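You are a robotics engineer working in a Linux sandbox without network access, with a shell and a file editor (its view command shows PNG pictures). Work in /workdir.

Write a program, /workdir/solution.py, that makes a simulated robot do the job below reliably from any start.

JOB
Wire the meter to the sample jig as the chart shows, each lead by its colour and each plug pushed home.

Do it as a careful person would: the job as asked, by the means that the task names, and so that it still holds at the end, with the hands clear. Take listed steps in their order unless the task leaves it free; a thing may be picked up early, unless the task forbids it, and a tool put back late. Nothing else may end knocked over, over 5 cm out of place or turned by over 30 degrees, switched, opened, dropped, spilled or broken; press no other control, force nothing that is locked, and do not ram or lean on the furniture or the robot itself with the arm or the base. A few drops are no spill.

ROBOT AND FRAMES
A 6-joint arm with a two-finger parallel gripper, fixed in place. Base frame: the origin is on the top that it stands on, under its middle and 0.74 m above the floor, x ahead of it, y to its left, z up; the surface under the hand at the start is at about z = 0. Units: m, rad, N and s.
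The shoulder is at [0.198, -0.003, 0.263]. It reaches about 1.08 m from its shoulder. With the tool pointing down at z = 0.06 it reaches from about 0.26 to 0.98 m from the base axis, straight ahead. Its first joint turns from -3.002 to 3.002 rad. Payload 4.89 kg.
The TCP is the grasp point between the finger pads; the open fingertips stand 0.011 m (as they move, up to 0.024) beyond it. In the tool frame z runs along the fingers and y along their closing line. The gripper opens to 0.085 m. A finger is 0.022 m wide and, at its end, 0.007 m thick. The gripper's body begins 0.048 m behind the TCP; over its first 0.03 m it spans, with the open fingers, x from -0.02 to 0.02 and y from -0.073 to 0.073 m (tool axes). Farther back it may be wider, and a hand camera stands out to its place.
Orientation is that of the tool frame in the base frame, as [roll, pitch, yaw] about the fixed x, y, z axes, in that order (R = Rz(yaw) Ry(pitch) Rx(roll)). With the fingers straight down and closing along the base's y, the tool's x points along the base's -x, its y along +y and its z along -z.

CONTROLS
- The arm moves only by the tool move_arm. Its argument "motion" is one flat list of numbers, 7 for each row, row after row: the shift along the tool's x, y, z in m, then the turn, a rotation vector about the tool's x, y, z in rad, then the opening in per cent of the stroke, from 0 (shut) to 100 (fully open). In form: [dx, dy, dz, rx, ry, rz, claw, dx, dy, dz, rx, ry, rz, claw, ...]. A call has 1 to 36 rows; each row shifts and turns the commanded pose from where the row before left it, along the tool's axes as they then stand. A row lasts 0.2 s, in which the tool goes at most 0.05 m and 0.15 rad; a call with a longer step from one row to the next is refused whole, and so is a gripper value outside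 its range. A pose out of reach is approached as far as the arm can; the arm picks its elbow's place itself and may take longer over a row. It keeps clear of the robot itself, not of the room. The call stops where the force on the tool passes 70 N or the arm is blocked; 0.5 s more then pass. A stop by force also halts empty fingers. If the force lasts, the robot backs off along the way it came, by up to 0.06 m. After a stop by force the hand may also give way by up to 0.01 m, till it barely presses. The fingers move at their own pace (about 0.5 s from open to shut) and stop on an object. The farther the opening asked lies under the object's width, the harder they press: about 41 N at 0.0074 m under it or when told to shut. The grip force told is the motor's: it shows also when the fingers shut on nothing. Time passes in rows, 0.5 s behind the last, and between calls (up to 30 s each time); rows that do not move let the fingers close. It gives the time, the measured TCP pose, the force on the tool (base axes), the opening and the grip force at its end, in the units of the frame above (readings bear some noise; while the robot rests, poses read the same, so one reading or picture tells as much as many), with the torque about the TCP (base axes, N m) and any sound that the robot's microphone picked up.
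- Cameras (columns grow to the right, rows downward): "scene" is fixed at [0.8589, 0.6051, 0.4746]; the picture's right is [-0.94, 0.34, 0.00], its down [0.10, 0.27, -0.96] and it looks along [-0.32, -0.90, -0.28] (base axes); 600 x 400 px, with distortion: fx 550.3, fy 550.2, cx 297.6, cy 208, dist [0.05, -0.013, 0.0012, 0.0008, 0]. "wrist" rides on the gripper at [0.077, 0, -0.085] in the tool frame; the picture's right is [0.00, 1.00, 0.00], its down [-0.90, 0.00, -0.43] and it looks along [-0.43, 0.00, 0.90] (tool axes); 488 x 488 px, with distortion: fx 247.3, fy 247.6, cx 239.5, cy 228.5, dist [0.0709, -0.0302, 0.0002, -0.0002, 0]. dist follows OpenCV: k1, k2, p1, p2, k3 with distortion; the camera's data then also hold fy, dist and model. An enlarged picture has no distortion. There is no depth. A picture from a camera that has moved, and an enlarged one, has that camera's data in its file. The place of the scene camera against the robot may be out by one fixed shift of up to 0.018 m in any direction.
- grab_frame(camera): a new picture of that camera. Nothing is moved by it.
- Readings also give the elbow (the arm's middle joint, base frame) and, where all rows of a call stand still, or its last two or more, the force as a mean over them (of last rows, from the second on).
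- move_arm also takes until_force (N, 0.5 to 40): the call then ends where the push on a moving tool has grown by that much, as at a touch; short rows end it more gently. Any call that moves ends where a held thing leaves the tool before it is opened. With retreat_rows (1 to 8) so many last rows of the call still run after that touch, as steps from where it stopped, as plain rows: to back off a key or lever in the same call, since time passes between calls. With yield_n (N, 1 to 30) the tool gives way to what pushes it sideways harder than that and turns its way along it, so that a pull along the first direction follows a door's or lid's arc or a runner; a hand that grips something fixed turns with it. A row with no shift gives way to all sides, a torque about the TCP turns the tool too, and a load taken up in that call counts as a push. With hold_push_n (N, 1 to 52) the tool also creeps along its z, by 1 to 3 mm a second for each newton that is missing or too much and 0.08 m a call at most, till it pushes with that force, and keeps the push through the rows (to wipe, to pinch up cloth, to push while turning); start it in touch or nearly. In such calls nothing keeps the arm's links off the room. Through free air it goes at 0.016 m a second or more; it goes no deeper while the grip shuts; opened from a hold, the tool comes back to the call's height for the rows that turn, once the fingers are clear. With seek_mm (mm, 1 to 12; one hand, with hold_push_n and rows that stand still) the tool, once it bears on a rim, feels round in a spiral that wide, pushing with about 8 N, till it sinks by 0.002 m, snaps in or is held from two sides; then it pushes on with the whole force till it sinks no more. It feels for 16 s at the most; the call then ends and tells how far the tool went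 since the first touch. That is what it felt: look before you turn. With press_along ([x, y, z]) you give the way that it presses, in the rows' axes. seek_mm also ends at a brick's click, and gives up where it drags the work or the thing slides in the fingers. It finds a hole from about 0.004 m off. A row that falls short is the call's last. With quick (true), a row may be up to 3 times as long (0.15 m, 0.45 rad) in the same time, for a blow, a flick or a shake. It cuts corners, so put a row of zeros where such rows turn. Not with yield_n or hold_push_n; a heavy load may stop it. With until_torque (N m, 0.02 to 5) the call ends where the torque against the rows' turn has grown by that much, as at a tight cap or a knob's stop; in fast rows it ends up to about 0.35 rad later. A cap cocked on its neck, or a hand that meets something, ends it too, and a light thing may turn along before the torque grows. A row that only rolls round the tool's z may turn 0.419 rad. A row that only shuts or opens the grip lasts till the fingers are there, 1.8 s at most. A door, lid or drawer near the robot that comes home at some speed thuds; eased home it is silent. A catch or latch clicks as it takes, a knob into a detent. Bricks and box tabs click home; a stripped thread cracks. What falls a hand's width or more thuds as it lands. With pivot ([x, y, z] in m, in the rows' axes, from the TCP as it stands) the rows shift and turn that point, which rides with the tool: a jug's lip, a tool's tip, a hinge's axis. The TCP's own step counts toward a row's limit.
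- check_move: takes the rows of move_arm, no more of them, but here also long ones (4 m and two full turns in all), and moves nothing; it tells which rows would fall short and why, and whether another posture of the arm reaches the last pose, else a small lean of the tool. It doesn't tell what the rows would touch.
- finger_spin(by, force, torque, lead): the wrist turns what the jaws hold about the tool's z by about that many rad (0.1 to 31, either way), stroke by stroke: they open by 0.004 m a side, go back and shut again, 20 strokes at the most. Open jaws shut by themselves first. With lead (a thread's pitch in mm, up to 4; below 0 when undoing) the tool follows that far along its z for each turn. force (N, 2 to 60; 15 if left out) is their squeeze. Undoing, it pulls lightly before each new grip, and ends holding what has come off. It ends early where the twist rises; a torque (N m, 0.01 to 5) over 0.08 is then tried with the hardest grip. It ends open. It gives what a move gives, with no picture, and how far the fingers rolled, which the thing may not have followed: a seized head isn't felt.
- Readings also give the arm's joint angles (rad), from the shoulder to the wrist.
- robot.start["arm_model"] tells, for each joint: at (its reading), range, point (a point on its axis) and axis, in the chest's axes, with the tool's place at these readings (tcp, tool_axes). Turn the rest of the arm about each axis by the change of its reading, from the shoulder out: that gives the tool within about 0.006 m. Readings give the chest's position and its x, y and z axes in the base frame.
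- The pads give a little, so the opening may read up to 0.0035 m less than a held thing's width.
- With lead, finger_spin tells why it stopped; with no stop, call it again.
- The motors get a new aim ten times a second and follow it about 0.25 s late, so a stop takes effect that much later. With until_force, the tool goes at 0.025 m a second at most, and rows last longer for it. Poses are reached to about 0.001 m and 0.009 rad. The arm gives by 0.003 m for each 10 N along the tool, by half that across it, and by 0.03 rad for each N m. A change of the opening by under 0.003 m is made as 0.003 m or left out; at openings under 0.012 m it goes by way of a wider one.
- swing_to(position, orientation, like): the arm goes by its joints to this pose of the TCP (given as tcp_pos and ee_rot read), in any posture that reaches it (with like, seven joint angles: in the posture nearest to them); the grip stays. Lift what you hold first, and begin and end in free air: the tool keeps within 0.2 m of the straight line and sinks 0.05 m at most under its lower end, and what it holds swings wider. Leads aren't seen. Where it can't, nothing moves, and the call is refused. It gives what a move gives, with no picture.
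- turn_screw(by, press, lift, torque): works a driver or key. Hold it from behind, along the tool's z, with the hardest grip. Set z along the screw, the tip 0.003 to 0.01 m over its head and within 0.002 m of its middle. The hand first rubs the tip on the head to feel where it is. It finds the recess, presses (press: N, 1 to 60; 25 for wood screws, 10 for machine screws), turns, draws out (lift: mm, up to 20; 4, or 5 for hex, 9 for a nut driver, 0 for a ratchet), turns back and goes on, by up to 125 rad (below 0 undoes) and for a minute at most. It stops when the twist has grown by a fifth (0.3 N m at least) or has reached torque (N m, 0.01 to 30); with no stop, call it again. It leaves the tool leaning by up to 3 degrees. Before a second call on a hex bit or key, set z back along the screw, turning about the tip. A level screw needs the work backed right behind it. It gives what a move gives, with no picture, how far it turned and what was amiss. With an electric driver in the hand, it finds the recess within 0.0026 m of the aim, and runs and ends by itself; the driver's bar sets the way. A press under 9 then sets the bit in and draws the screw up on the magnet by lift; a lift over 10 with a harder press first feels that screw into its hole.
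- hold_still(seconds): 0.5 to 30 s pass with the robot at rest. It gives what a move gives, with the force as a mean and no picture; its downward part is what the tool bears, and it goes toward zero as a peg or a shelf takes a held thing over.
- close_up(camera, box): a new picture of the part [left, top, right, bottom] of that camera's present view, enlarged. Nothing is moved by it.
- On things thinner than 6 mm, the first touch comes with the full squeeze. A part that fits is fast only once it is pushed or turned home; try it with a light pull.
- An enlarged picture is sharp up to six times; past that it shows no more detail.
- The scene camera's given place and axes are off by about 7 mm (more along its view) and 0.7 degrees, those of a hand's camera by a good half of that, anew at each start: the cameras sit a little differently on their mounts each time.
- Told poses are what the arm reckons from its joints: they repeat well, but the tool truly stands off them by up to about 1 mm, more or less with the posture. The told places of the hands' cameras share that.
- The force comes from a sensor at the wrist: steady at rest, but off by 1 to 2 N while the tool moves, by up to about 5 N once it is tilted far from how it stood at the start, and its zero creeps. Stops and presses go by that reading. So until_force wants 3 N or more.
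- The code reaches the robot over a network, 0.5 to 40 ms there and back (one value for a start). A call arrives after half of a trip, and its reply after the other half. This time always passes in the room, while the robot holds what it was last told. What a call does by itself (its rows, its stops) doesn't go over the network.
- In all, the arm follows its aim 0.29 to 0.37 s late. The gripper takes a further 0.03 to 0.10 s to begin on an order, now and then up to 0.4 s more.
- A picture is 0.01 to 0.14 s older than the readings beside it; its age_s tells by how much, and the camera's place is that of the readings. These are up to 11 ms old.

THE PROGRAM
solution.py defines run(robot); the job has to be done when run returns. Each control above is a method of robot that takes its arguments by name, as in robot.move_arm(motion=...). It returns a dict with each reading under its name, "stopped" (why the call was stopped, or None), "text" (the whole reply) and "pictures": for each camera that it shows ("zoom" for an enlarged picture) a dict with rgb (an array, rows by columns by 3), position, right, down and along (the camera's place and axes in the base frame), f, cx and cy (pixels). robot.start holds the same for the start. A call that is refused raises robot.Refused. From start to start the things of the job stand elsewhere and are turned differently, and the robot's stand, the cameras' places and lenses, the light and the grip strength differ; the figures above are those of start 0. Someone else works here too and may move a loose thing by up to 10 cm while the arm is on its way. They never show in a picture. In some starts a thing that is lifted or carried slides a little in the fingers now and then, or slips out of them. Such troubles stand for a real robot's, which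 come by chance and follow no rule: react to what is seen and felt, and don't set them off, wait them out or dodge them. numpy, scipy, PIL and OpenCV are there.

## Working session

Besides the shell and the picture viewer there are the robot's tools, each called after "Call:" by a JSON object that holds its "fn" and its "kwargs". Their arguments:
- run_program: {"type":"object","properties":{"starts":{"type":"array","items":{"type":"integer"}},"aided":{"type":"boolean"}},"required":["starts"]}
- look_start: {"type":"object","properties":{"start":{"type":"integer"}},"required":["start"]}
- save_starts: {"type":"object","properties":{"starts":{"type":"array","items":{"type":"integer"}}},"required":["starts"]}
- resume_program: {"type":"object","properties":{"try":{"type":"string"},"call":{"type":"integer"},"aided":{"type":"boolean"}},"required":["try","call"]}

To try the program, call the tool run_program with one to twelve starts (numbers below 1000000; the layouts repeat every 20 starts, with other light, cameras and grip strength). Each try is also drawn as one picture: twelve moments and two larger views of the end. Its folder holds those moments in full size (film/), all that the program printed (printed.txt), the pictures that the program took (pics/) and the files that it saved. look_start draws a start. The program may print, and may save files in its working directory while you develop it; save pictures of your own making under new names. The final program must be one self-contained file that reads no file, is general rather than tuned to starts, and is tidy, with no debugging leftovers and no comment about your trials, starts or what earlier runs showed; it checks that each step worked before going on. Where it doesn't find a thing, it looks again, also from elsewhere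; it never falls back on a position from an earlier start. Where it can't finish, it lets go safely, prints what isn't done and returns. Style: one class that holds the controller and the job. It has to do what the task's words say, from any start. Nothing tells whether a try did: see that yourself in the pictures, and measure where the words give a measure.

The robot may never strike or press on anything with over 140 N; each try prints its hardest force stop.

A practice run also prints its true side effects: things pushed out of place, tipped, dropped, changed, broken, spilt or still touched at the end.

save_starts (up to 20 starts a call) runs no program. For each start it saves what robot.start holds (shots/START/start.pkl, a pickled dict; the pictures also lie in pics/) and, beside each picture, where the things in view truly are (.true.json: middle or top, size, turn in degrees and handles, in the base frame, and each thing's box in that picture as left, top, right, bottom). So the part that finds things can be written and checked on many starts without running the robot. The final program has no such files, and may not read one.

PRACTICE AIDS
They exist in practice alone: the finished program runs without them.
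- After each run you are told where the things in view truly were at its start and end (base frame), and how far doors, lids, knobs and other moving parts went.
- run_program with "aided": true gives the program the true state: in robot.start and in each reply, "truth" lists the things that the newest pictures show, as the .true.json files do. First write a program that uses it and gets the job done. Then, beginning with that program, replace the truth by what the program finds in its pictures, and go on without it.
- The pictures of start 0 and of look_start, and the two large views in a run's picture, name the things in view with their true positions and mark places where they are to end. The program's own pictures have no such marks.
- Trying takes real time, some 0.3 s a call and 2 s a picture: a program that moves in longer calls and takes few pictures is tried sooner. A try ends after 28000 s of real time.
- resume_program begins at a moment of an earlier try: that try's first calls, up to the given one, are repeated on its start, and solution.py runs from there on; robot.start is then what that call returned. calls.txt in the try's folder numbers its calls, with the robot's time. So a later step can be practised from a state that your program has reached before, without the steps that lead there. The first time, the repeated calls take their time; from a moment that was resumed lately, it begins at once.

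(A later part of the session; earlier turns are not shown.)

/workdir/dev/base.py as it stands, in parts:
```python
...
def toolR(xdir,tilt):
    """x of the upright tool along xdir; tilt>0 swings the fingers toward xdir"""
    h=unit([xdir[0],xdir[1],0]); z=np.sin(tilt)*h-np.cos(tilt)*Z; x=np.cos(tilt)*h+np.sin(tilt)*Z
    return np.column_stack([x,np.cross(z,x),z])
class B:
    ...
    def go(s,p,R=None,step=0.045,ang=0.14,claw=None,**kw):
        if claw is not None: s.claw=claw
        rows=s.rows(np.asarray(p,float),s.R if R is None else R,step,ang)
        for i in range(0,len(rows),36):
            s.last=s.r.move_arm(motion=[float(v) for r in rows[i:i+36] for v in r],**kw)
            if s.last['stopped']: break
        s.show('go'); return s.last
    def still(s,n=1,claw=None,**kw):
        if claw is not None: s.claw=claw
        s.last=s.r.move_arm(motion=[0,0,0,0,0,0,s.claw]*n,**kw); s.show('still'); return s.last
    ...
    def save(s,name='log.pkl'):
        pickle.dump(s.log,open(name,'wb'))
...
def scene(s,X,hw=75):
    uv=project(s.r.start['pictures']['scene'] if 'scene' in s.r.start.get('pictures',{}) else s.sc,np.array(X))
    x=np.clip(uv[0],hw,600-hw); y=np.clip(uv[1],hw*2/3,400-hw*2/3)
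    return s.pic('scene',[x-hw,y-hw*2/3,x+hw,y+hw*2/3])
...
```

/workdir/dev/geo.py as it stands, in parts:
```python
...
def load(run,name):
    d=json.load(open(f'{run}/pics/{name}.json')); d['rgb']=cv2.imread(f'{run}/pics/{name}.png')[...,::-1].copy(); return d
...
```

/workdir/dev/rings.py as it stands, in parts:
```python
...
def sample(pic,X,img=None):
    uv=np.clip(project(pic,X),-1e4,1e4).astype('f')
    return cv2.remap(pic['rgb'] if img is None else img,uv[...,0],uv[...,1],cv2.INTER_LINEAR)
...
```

View /workdir/view/a.png

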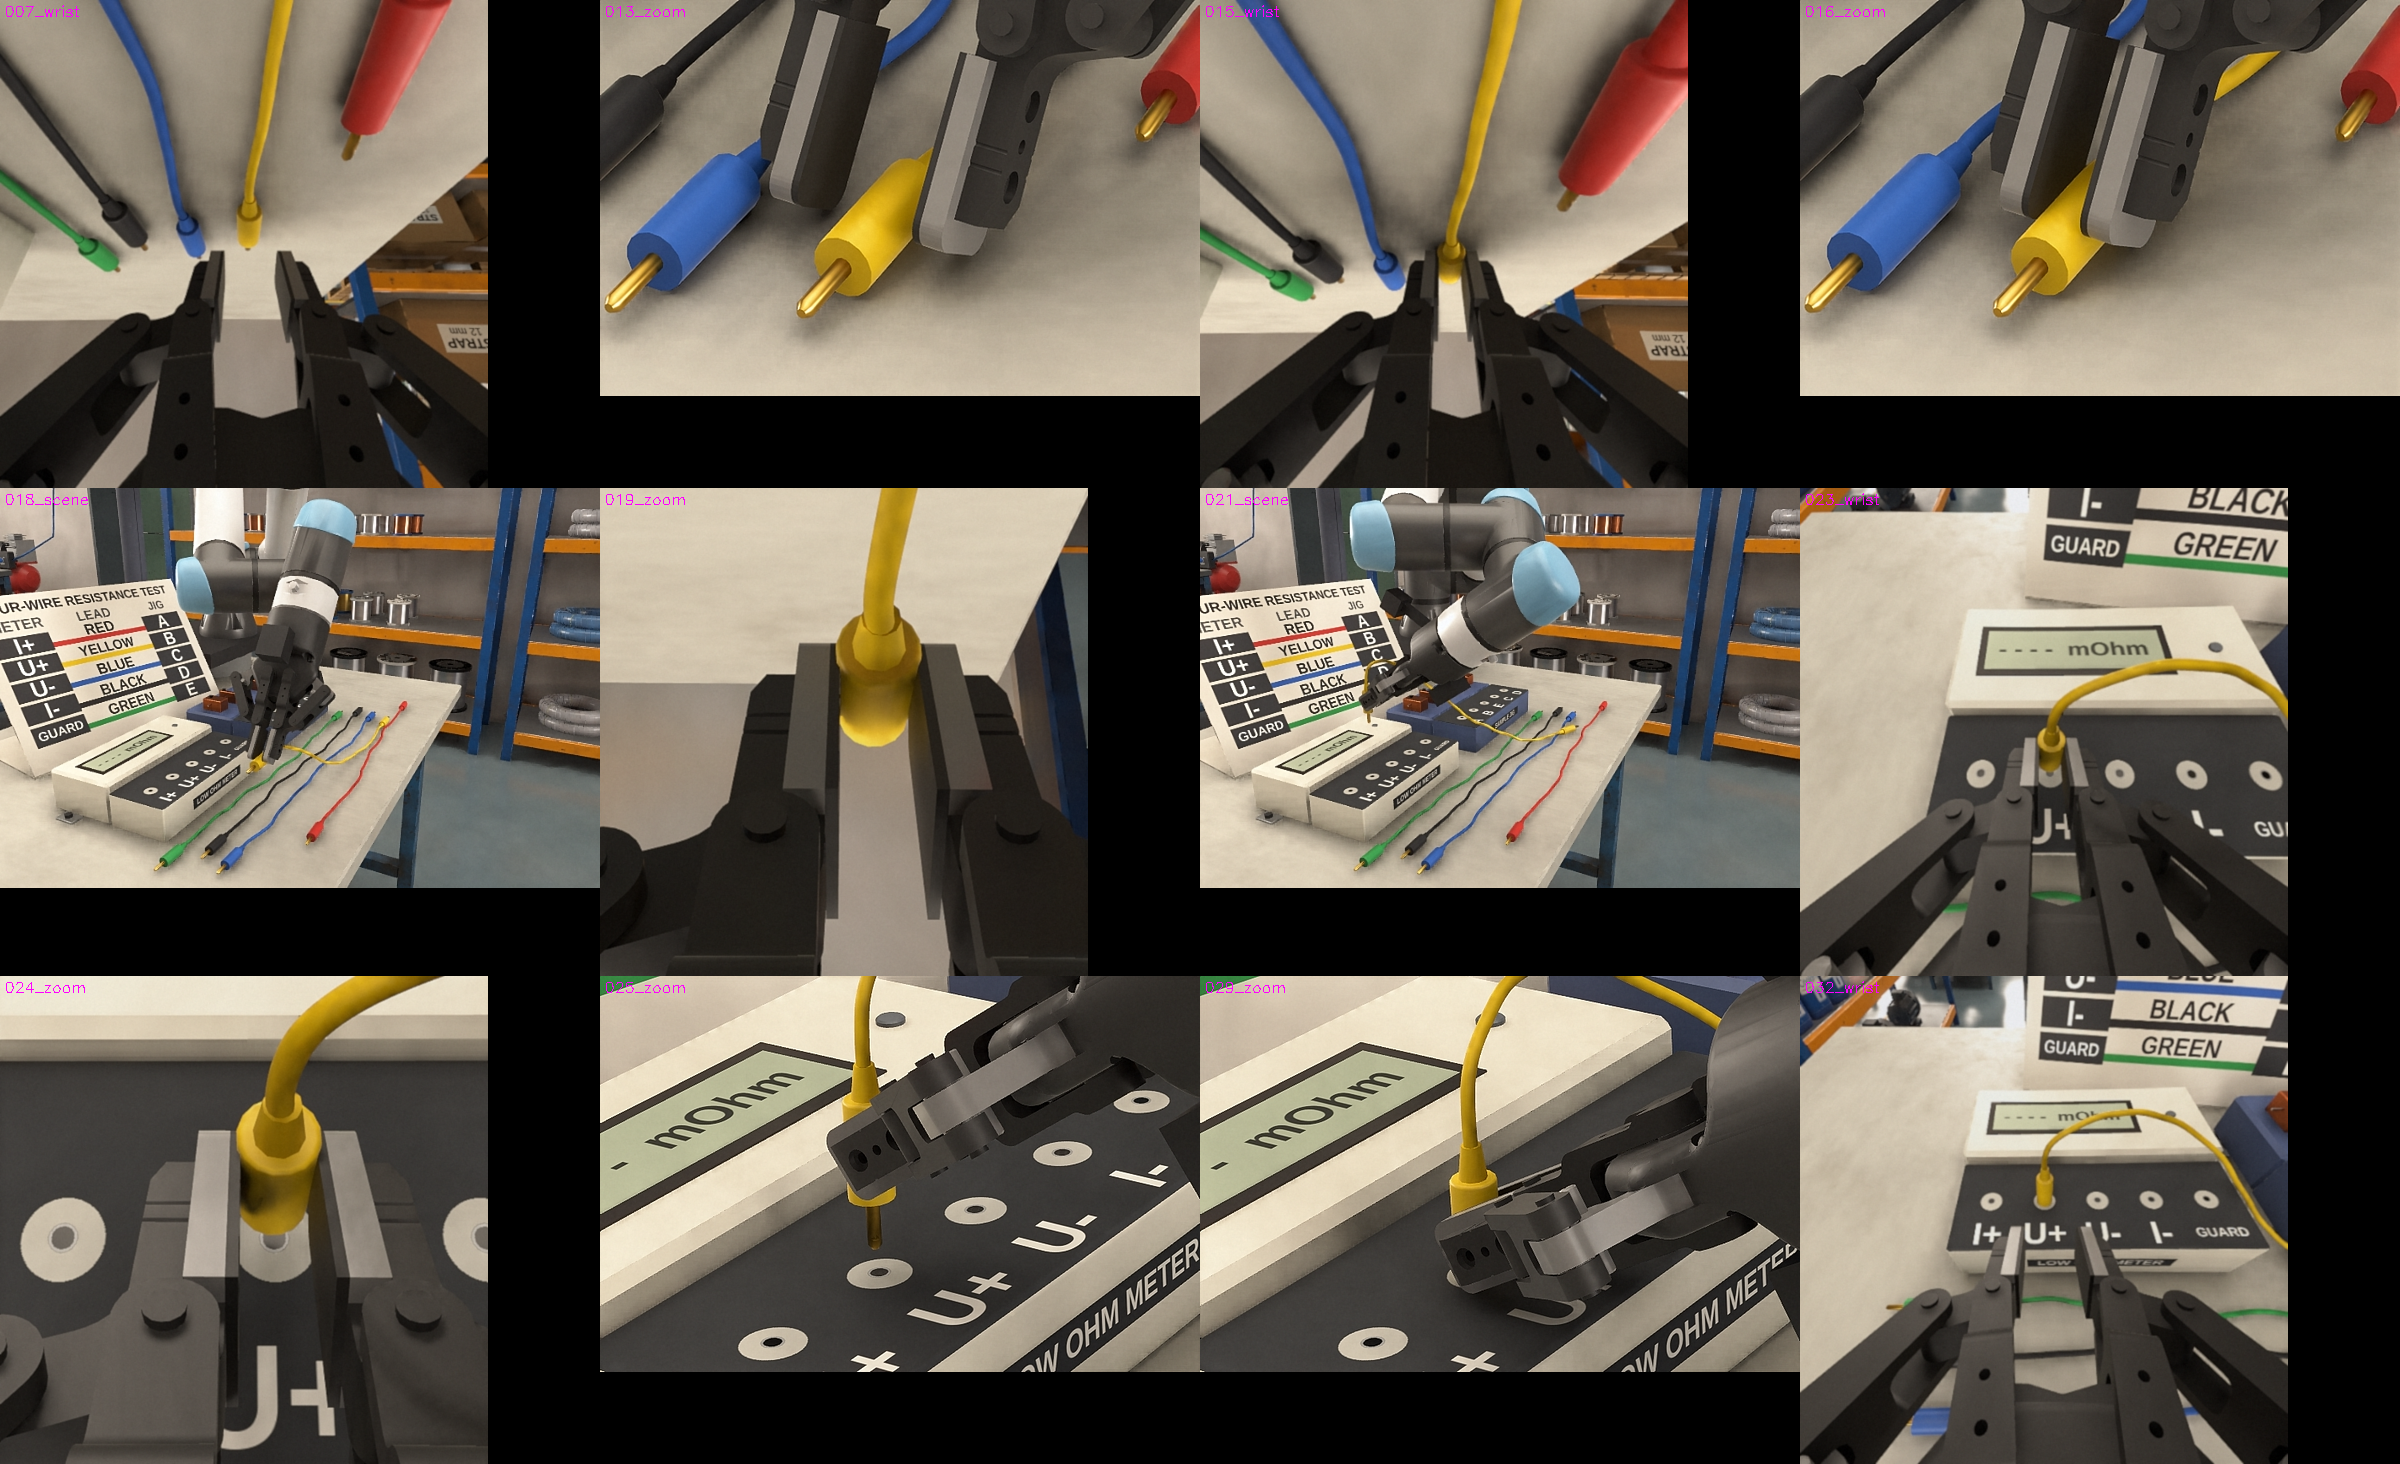

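View /workdir/view/b.png

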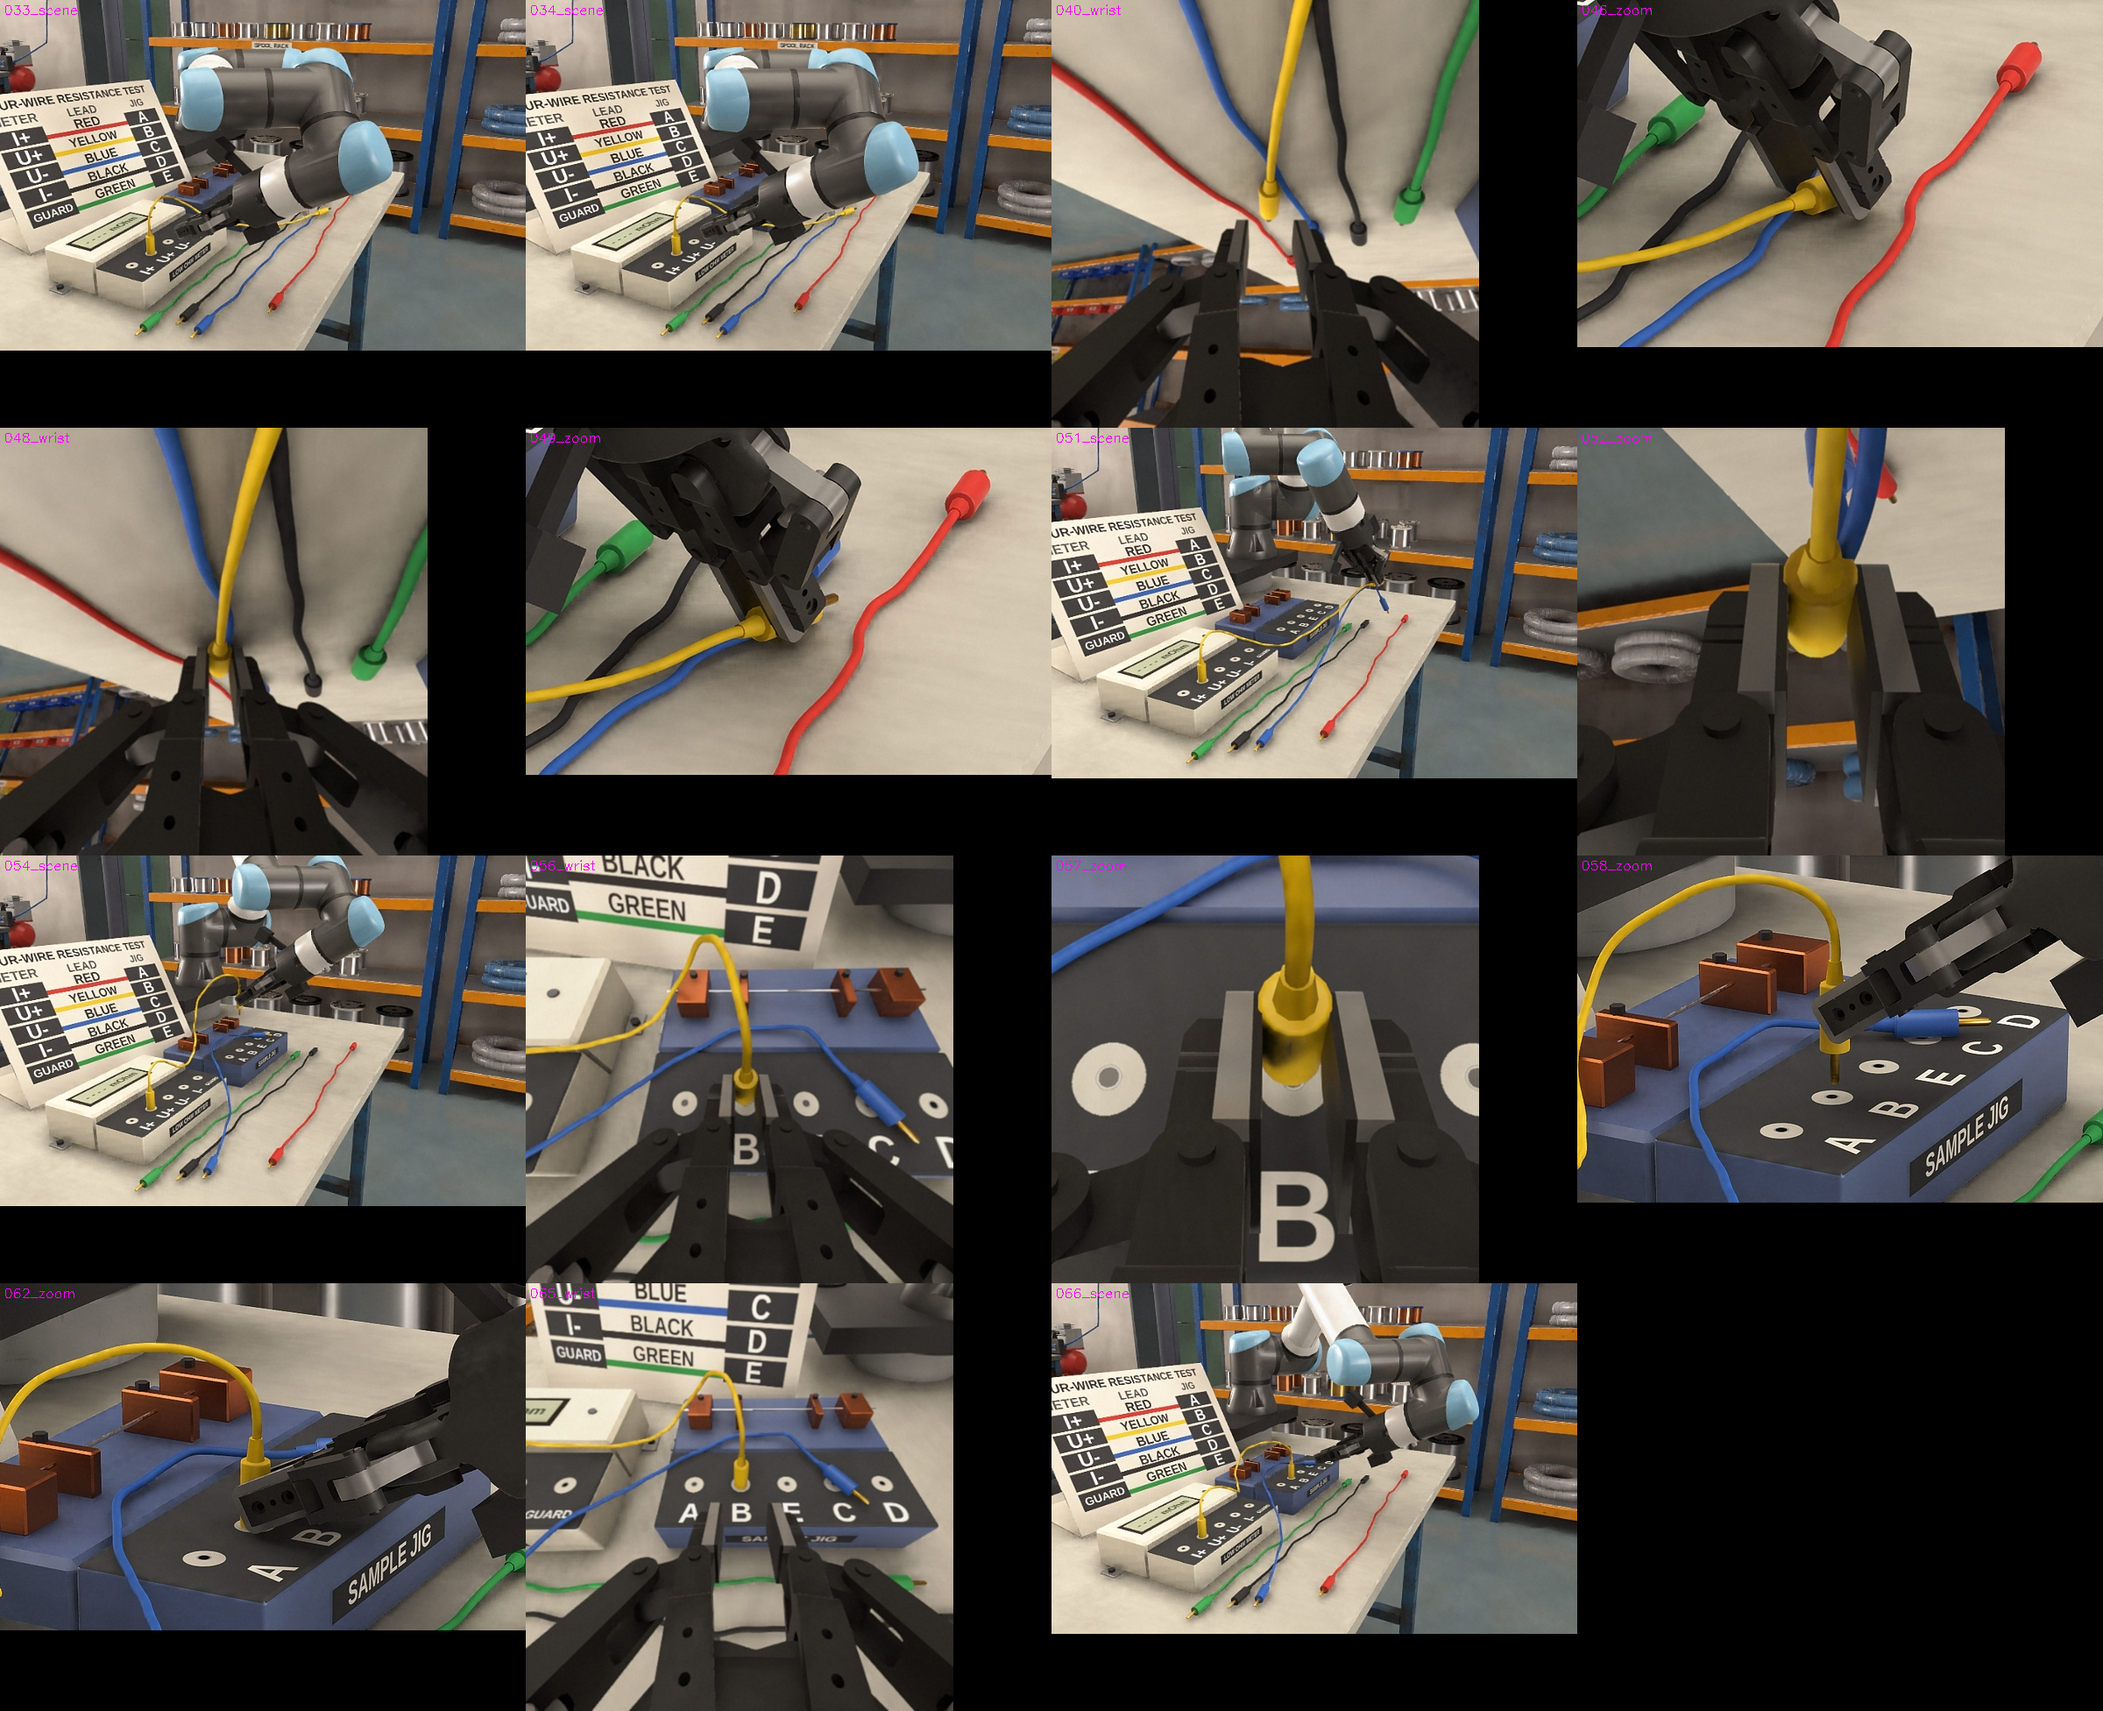

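```bash
cd /workdir; mkdir -p src; cat > src/a_head.py <<'E'
"""Wires a meter to a sample jig with five banana leads, as the chart behind them shows."""

import cv2
import numpy as np
from scipy import ndimage
from scipy.optimize import least_squares, linear_sum_assignment
from scipy.spatial.transform import Rotation

UP = np.array([0.0, 0.0, 1.0])
STROKE = 0.085

# The two instruments: each has a row of five ringed sockets on a level panel.
PITCH = 0.045
RING_RADIUS = 0.009
PANEL_HEIGHT = 0.05


def unit(vector):
    vector = np.asarray(vector, float)
    return vector / np.maximum(np.linalg.norm(vector, axis=-1, keepdims=True), 1e-12)


def norm(vector):
    return np.linalg.norm(vector, axis=-1)


def wrap(angle):
    return (angle + np.pi) % (2 * np.pi) - np.pi


def heading(vector):
    return np.arctan2(vector[..., 1], vector[..., 0])


def level(angle):
    """The level unit vector with this heading."""
    return np.stack([np.cos(angle), np.sin(angle), np.zeros_like(angle, dtype=float)], -1)


def dot(a, b):
    return np.sum(a * b, axis=-1)


def turned(vector, axis, angle):
    """The vector turned about a unit axis."""
    angle = np.asarray(angle)[..., None]
    along = axis * dot(axis, vector)[..., None]
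    return along + (vector - along) * np.cos(angle) + np.cross(axis, vector) * np.sin(angle)


def angle_about(a, b, axis):
    """The turn about a unit axis that takes a to b."""
    return np.arctan2(dot(np.cross(a, b), axis), dot(a, b) - dot(a, axis) * dot(b, axis))


def attitude(yaw, tilt):
    """Tool axes with the camera's side toward yaw and the fingers swung that way by tilt."""
    yaw, tilt = np.broadcast_arrays(np.asarray(yaw, float), np.asarray(tilt, float))
    ahead, sin, cos = level(yaw), np.sin(tilt)[..., None], np.cos(tilt)[..., None]
    x, z = cos * ahead + sin * UP, sin * ahead - cos * UP
    return np.stack([x, np.cross(z, x), z], -1)


def project(picture, points):
    """Pixel places of points given in the base frame."""
    local = (np.asarray(points, float) - picture["position"]) @ camera_axes(picture).T
    depth = np.maximum(local[..., 2], 1e-6)
    x, y = local[..., 0] / depth, local[..., 1] / depth
    k1, k2, p1, p2, k3 = picture.get("dist", np.zeros(5))
    r2 = np.minimum(x * x + y * y, 2.3)
    gain = 1 + r2 * (k1 + r2 * (k2 + r2 * k3))
    x, y = (x * gain + 2 * p1 * x * y + p2 * (r2 + 2 * x * x),
            y * gain + 2 * p2 * x * y + p1 * (r2 + 2 * y * y))
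    return np.stack([picture["cx"] + picture["f"] * x,
                     picture["cy"] + picture.get("fy", picture["f"]) * y], -1)


def camera_axes(picture):
    return np.array([picture["right"], picture["down"], picture["along"]])


def remounted(picture, tool_axes, error):
    """The picture with its camera shifted and turned on the hand by error (six numbers)."""
    turn = Rotation.from_rotvec(tool_axes @ error[3:]).as_matrix()
    right, down, along = camera_axes(picture) @ turn.T
    return dict(picture, position=picture["position"] + tool_axes @ error[:3],
                right=right, down=down, along=along)


def read_pixels(image, pixels):
    """Values of an image on a two-dimensional array of pixel places; zero outside it."""
    pixels = np.clip(pixels, -1e4, 1e4).astype(np.float32)
    return cv2.remap(image, pixels[..., 0], pixels[..., 1], cv2.INTER_LINEAR)


def in_view(picture, points, margin=0):
    pixels = project(picture, points)
    size = np.array(picture["rgb"].shape[1::-1])
    return np.all((pixels >= margin) & (pixels <= size - 1 - margin), axis=-1)


def plane_grid(origin, first, second, first_span, second_span, step):
    """Points of a plane, laid out as an image: rows along first, columns along second."""
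    rows, columns = (np.arange(*span, step) for span in (first_span, second_span))
    return origin + rows[:, None, None] * first + columns[None, :, None] * second


def find_rings(picture, centre, reach, height):
    """Places of the socket rings that a picture shows round a centre."""
    span = (-reach, reach)
    grid = plane_grid(np.array([centre[0], centre[1], height]), *np.eye(3)[:2], span, span, 0.001)
    grey = read_pixels(picture["rgb"], project(picture, grid)).min(axis=2).astype(np.float32)
    radius = np.hypot(*np.mgrid[-16:17, -16:17]) * 0.001
    ring = ((radius < RING_RADIUS) - 0.6 * (radius < 0.0033)).astype(np.float32)
    match = cv2.matchTemplate(grey, cv2.GaussianBlur(ring, (0, 0), 1.2), cv2.TM_CCOEFF_NORMED)
    match = np.pad(match, 16)
    return grid[(match == ndimage.maximum_filter(match, 15)) & (match > 0.85)]


def fit_ring(picture, centre):
    """The exact middle of the ring near centre, at that height; None if it isn't clearly seen."""
    centre = np.array(centre, float)
    grey = picture["rgb"].astype(np.float32).min(axis=2)
    spokes = level(np.linspace(0, 2 * np.pi, 72, endpoint=False))
    radii = np.arange(0.005, 0.014, 0.0001)
    design = np.c_[spokes[:, :2], np.ones(len(spokes))]
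    for _ in range(4):
        points = centre + spokes[:, None] * radii[:, None]
        profile = read_pixels(grey, project(picture, points))
        bright, dark = np.percentile(profile[:, :10], 60), np.median(profile[:, -10:])
        if bright < 1.5 * dark + 10:
            return None
        share = np.clip(2 * (profile - dark) / (bright - dark) - 0.5, 0, 1)
        edge = radii[0] + share.sum(axis=1) * 0.0001
        weight = in_view(picture, points).all(axis=1) * (np.abs(edge - RING_RADIUS) < 0.0035) * 1.0
        usable = weight.copy()
        for _ in range(6):
            fit = np.linalg.lstsq(design * weight[:, None], edge * weight, rcond=None)[0]
            miss = edge - design @ fit
            weight = usable / (1 + (miss / 0.0002) ** 2)
        centre[:2] += fit[:2]
    good = np.mean(usable * (np.abs(miss) < 0.0003)) > 0.7 and abs(fit[2] - RING_RADIUS) < 0.0008
    return centre if good else None


def find_rows(rings):
    """Full rows of five evenly spaced sockets among the rings."""
    rows = []
    for i, first in enumerate(rings):
        for last in rings[:i]:
            if abs(norm(last - first) - 4 * PITCH) < 0.4 * PITCH:
                row = np.linspace(first, last, 5)
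                if norm(row[:, None] - rings).min(axis=1).max() < 0.004:
                    rows.append(row)
    return rows

E
cat > /tmp/arm_part.py <<'E'
E
cat > src/c_arm.py <<'E'

class Wiring:
    """The arm's controller and the wiring job."""

    def __init__(self, robot):
        self.robot = robot
        self.reading = robot.start
        self.opening = float(np.clip(robot.start["gripper_width"], 0, STROKE))
        self.aim = self.measured()
        self.read_arm_model(robot.start)
        self.mount_error = np.zeros(6)
        self.set_up(robot.start)

    # ------------------------------------------------------------------ kinematics

    def read_arm_model(self, start):
        model = start["arm_model"]
        joints = norm(np.array(model["axis"])) > 0.5
        chest = np.array(start["chest axes"])
        offset = self.aim[0] - np.array(model["tcp"]) @ chest
        self.home = self.aim
        self.home_angles = np.array(model["at"])[joints]
        self.limits = np.array(model["range"])[joints]
        self.joint_points = np.array(model["point"])[joints] @ chest + offset
        self.joint_axes = unit(np.array(model["axis"])[joints] @ chest)

    def forward(self, angles):
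        """TCP places, tool axes and points on the joints' axes for rows of joint angles."""
        turns = np.atleast_2d(angles) - self.home_angles
        rotation, shift = np.tile(np.eye(3), (len(turns), 1, 1)), np.zeros((len(turns), 3))
        points = []
        for point, axis, turn in zip(self.joint_points, self.joint_axes, turns.T):
            points.append(rotation @ point + shift)
            rotation = rotation @ Rotation.from_rotvec(turn[:, None] * axis).as_matrix()
            shift = points[-1] - rotation @ point
        return rotation @ self.home[0] + shift, rotation @ self.home[1], np.stack(points, 1)

    def inverse(self, places, axes):
        """Joint angles for tool poses, in the posture of the start; NaN where out of reach."""
        places, axes = np.reshape(places, (-1, 3)), np.reshape(axes, (-1, 3, 3))
        p, a = self.joint_points, self.joint_axes
        normal = a[1]
        wrist_home = p[5] + a[5] * dot(p[4] - p[5], a[5])
        wrist = places + axes @ (self.home[1].T @ (wrist_home - self.home[0])) - p[0]
        with np.errstate(invalid="ignore"):
            side = np.sign(np.cross(wrist_home - p[0], normal)[2])
            swivel = np.arccos(dot(wrist_home - p[0], normal) / norm(wrist[:, :2]))
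            base = wrap(heading(wrist) + side * swivel - heading(normal))
            wrist, x, z = (turned(vector, UP, -base) for vector in (
                wrist, axes @ (self.home[1].T @ a[4]), axes @ (self.home[1].T @ a[5])))
            link = np.sign(dot(a[4], np.cross(normal, a[5]))) * unit(np.cross(normal, z))
            span = wrist + p[0] + link * dot(p[4] - wrist_home, a[4]) - p[1]
            upper, lower, length = (norm(np.cross(vector, normal))
                                    for vector in (p[2] - p[1], p[3] - p[2], span))
            bend_home = angle_about(p[2] - p[1], p[3] - p[2], normal)
            bend = np.sign(bend_home) * np.arccos(
                (length ** 2 - upper ** 2 - lower ** 2) / (2 * upper * lower))
        lift = angle_about(p[2] - p[1], span, normal) - np.arctan2(
            lower * np.sin(bend), upper + lower * np.cos(bend))
        pitch = angle_about(a[4], link, normal)
        turns = np.stack([base * a[0, 2], lift, (bend - bend_home) * dot(a[2], normal),
                          (pitch - lift - bend + bend_home) * dot(a[3], normal),
                          angle_about(turned(a[5], normal, pitch), z, link),
                          angle_about(link, x, z)], 1)
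        middle = self.limits.mean(axis=1)
        return middle + wrap(self.home_angles + turns - middle)

    def slack(self, angles):
        """How far each row of joint angles is from a limit, a stretched arm or a straight wrist."""
        room = np.minimum(angles - self.limits[:, 0], self.limits[:, 1] - angles)
        room[:, 2] = np.minimum(room[:, 2], angles[:, 2] - self.limits[2, 0] - 0.25)
        room[:, 4] = np.minimum(room[:, 4], np.abs(angles[:, 4]) - 0.3)
        return np.nan_to_num(room.min(axis=1), nan=-1.0)

E
cat > /tmp/t.py <<'E'
import pickle,types
exec(open('src/a_head.py').read()+open('src/c_arm.py').read()+'''
    def measured(self): return np.array(self.reading["tcp_pos"]), Rotation.from_euler("xyz",self.reading["ee_rot"]).as_matrix()
    def set_up(self,s): pass
''')
np.set_printoptions(precision=3,suppress=True,linewidth=200)
s=pickle.load(open('shots/15/start.pkl','rb')); w=Wiring(types.SimpleNamespace(start=s))
Q=np.array([[-1.021,1.084,1.314,2.932,1.869,0.464],[-1.035,1.148,0.81,1.323,2.353,-0.759],[-0.96,1.506,0.023,0.723,2.351,-0.595],[-0.988,0.668,1.927,2.218,1.075,-2.264]])
p,R,P=w.forward(Q); print(p); print(w.inverse(p,R)-Q)
for i in range(20):
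    s=pickle.load(open(f'shots/{i}/start.pkl','rb')); w=Wiring(types.SimpleNamespace(start=s))
    rows=find_rows(find_rings(s['pictures']['scene'],s['tcp_pos'],0.9,0.05))
    if len(rows)!=2: print(i,len(rows)); continue
    S=np.vstack(rows); S=S[np.argsort(S[:,1])]; u=unit(S[9]-S[0]); v=np.cross(u,UP)
    out=[]
    for k in (0,1,4,9):
      ok=[]
      for L in np.radians([-20,-10,0,10,20,30,40,50]):
        R=attitude(heading(-v)+L,np.radians(55)); sl=min(w.slack(w.inverse(S[k]+d-R@[-0.024,0,0.0415],R))[0] for d in (-0.016*UP,0.04*UP+0.04*level(heading(v)+L)))
        ok.append('#' if sl>0 else '.')
      out.append(''.join(ok))
    print(i,S[0],round(np.degrees(heading(v))),out)
E
python3 /tmp/t.py
```

```text
[[ 0.555 -0.688  0.025]
 [ 0.401 -0.646  0.092]
 [ 0.467 -0.644  0.116]
 [ 0.533 -0.265  0.027]]
[[ 0.    -0.     0.     0.     0.    -0.   ]
 [ 0.    -0.    -0.    -0.    -0.    -0.   ]
 [ 0.     0.001 -0.002 -0.001 -0.    -0.   ]
 [ 0.    -0.     0.     0.    -0.     0.   ]]
0 [ 0.348 -0.695  0.05 ] 1 ['..######', '.#######', '########', '########']
1 [ 0.346 -0.729  0.05 ] -1 ['...#####', '..######', '########', '########']
2 [ 0.388 -0.676  0.05 ] 1 ['..######', '..######', '########', '########']
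3 [ 0.285 -0.638  0.05 ] 0 ['########', '########', '########', '########']
4 [ 0.325 -0.768  0.05 ] 0 ['...#####', '..######', '########', '########']
5 [ 0.371 -0.694  0.05 ] 0 ['...#####', '..######', '########', '########']
6 [ 0.381 -0.599  0.05 ] 1 ['.#######', '########', '########', '########']
7 [ 0.261 -0.717  0.05 ] -1 ['.#######', '########', '########', '########']
8 [ 0.269 -0.752  0.05 ] 0 ['..######', '.#######', '########', '########']
9 [ 0.326 -0.729  0.05 ] 0 ['..######', '..######', '########', '########']
10 [ 0.255 -0.705  0.05 ] -1 ['.#######', '########', '########', '########']
11 [ 0.272 -0.769  0.05 ] 0 ['..######', '..######', '########', '########']
12 [ 0.343 -0.684  0.05 ] 0 ['..######', '.#######', '########', '########']
13 [ 0.27  -0.663  0.05 ] 0 ['########', '########', '########', '########']
14 [ 0.375 -0.681  0.05 ] 1 ['..######', '.#######', '########', '########']
15 [ 0.374 -0.696  0.05 ] -1 ['...#####', '..######', '########', '########']
16 [ 0.38  -0.678  0.05 ] 0 ['..######', '.#######', '########', '########']
17 [ 0.36  -0.591  0.05 ] 0 ['########', '########', '########', '########']
18 [ 0.31  -0.755  0.05 ] 0 ['...#####', '..######', '########', '########']
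19 [ 0.76  -0.312  0.05 ] 44 ['..######', '..######', '########', '########']
```

```bash
cd /workdir; cat > dev/e4.py <<'E'
def run(robot):
    b=B(robot); C=robot.start['pictures']['scene']['position']
    p=np.array([0.45,-0.2,0.33]); d=p-C; h=np.array([d[1],-d[0],0])
    b.go(p,toolR(h,0),claw=23.5); b.still(3); b.scene(p+0.075*Z,110)
    b.go(p,toolR(-d,0)) if False else b.go(p,toolR(d,0)); b.still(3); b.scene(p+0.075*Z,110)
    b.go(p,toolR(h,0)); b.go(p,toolR(-d,0)); b.still(3); b.scene(p+0.075*Z,110)
    b.save()
E
cat dev/base.py dev/rings.py dev/e4.py > solution.py
```

```text
(no output)
```

Call:
{"fn": "run_program", "kwargs": {"starts": [0]}}

```text
start 0: the program ran to its end; ended at 16 s after 10 calls; force stops 0; side effects: none; picture: runs/005_start0/film.png
truly, at the start (base frame, m): red lead middle [0.548, -0.596, 0.003]; red plug middle [0.549, -0.864, 0.007], turned -9.0 degrees; red plug middle [0.546, -0.328, 0.007], turned -135.0 degrees; yellow lead middle [0.572, -0.501, 0.003]; yellow plug middle [0.573, -0.769, 0.006], turned 0.0 degrees; yellow plug middle [0.571, -0.233, 0.006], turned -179.0 degrees; blue lead middle [0.436, -0.404, 0.003]; blue plug middle [0.48, -0.659, 0.006], turned -7.0 degrees; blue plug middle [0.4, -0.144, 0.006], turned -172.0 degrees; black lead middle [0.454, -0.494, 0.004]; black plug middle [0.446, -0.759, 0.006], turned 180.0 degrees; black plug middle [0.461, -0.229, 0.006], turned 6.0 degrees; green lead middle [0.391, -0.533, 0.003]; green plug middle [0.401, -0.801, 0.007], turned -174.0 degrees; green plug middle [0.382, -0.265, 0.007], turned -3.0 degrees; wiring chart middle [0.066, -0.514, 0.133], turned 91.0 degrees
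truly, at the end (base frame, m): red lead middle [0.548, -0.596, 0.003]; red plug middle [0.549, -0.864, 0.007], turned -9.0 degrees; red plug middle [0.546, -0.328, 0.007], turned -135.0 degrees; yellow lead middle [0.572, -0.501, 0.003]; yellow plug middle [0.573, -0.769, 0.006], turned 0.0 degrees; yellow plug middle [0.571, -0.233, 0.006], turned -179.0 degrees; blue lead middle [0.436, -0.404, 0.003]; blue plug middle [0.48, -0.659, 0.006], turned -7.0 degrees; blue plug middle [0.4, -0.144, 0.006], turned -172.0 degrees; black lead middle [0.454, -0.494, 0.004]; black plug middle [0.446, -0.759, 0.006], turned 180.0 degrees; black plug middle [0.461, -0.229, 0.006], turned 6.0 degrees; green lead middle [0.391, -0.533, 0.003]; green plug middle [0.401, -0.801, 0.007], turned -174.0 degrees; green plug middle [0.382, -0.265, 0.007], turned -3.0 degrees
go 2.7 p [0.4501, -0.1995, 0.3298] F [-0.1, -0.2, -0.4] M [0.02, -0.03, -0.02] w 0.0196 0.0 q [-0.785, -0.14, 0.0, 2.0, 1.862, 1.569, -0.316] None []
still 4.0 p [0.4503, -0.1997, 0.3298] F [-0.5, -0.2, -0.2] M [0.03, -0.08, -0.01] w 0.0196 0.1 q [-0.784, -0.138, 0.0, 2.0, 1.862, 1.571, -0.316] None ['mean force: [-0.45, -0.24, -0.27]']
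go 7.1 p [0.4504, -0.1997, 0.3294] F [-0.6, -0.4, -0.1] M [0.06, -0.08, -0.01] w 0.0196 0.0 q [-0.785, -0.136, 0.0, 1.998, 1.859, 1.569, -1.881] None []
still 8.4 p [0.4504, -0.1997, 0.3295] F [-0.5, -0.2, 0.1] M [0.04, -0.07, -0.01] w 0.0196 0.0 q [-0.785, -0.136, 0.0, 1.998, 1.859, 1.569, -1.88] None ['mean force: [-0.59, -0.3, -0.01]']
go 11.5 p [0.4502, -0.2002, 0.3299] F [-0.1, 0.0, 0.1] M [0.02, -0.02, -0.01] w 0.0196 0.0 q [-0.782, -0.138, 0.0, 1.998, 1.862, 1.576, -0.316] None []
go 14.6 p [0.4501, -0.2002, 0.3295] F [0.0, -0.2, -0.1] M [0.03, 0.01, -0.02] w 0.0196 0.0 q [-0.784, -0.136, 0.0, 1.997, 1.859, 1.573, 1.255] None []
still 15.9 p [0.4501, -0.2001, 0.3295] F [-0.1, 0.0, -0.1] M [0.01, -0.01, -0.02] w 0.0196 0.0 q [-0.784, -0.136, 0.0, 1.997, 1.859, 1.573, 1.253] None ['mean force: [-0.1, -0.11, -0.12]']
```

```bash
cd /workdir; cat > /tmp/t.py <<'E'
import sys,pickle; sys.path.insert(0,'dev')
from rings import *
L=pickle.load(open('runs/005_start0/log.pkl','rb')); ims=[]
for i,(last,r) in enumerate(L):
    pic=r['pictures']['zoom']; R=Rot.from_euler('xyz',last['ee_rot']).as_matrix(); p=np.array(last['tcp_pos'])
    a=np.arange(-0.13,0.13,0.0004); z=np.arange(-0.22,0.05,0.0004)
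    X=p+a[None,:,None]*R[:,0 if i==0 else 1]+z[:,None,None]*R[:,2]
    im=(255*(sample(pic,X)/255.)**0.5).astype('uint8')[...,::-1].copy()
    for t in np.arange(-0.12,0.121,0.02):
        c=int((t+0.13)/0.0004); im[::4,c]=(0,255,0); cv2.putText(im,'%d'%round(t*1000),(c,12),0,0.4,(0,0,255))
    for t in np.arange(-0.2,0.05,0.02):
        c=int((t+0.22)/0.0004); im[c,::4]=(0,255,0); cv2.putText(im,'%d'%round(t*1000),(0,c),0,0.4,(0,0,255))
    ims.append(im)
cv2.imwrite('view/a.png',np.hstack(ims))
E
python3 /tmp/t.py
```

```text
(no output)
```

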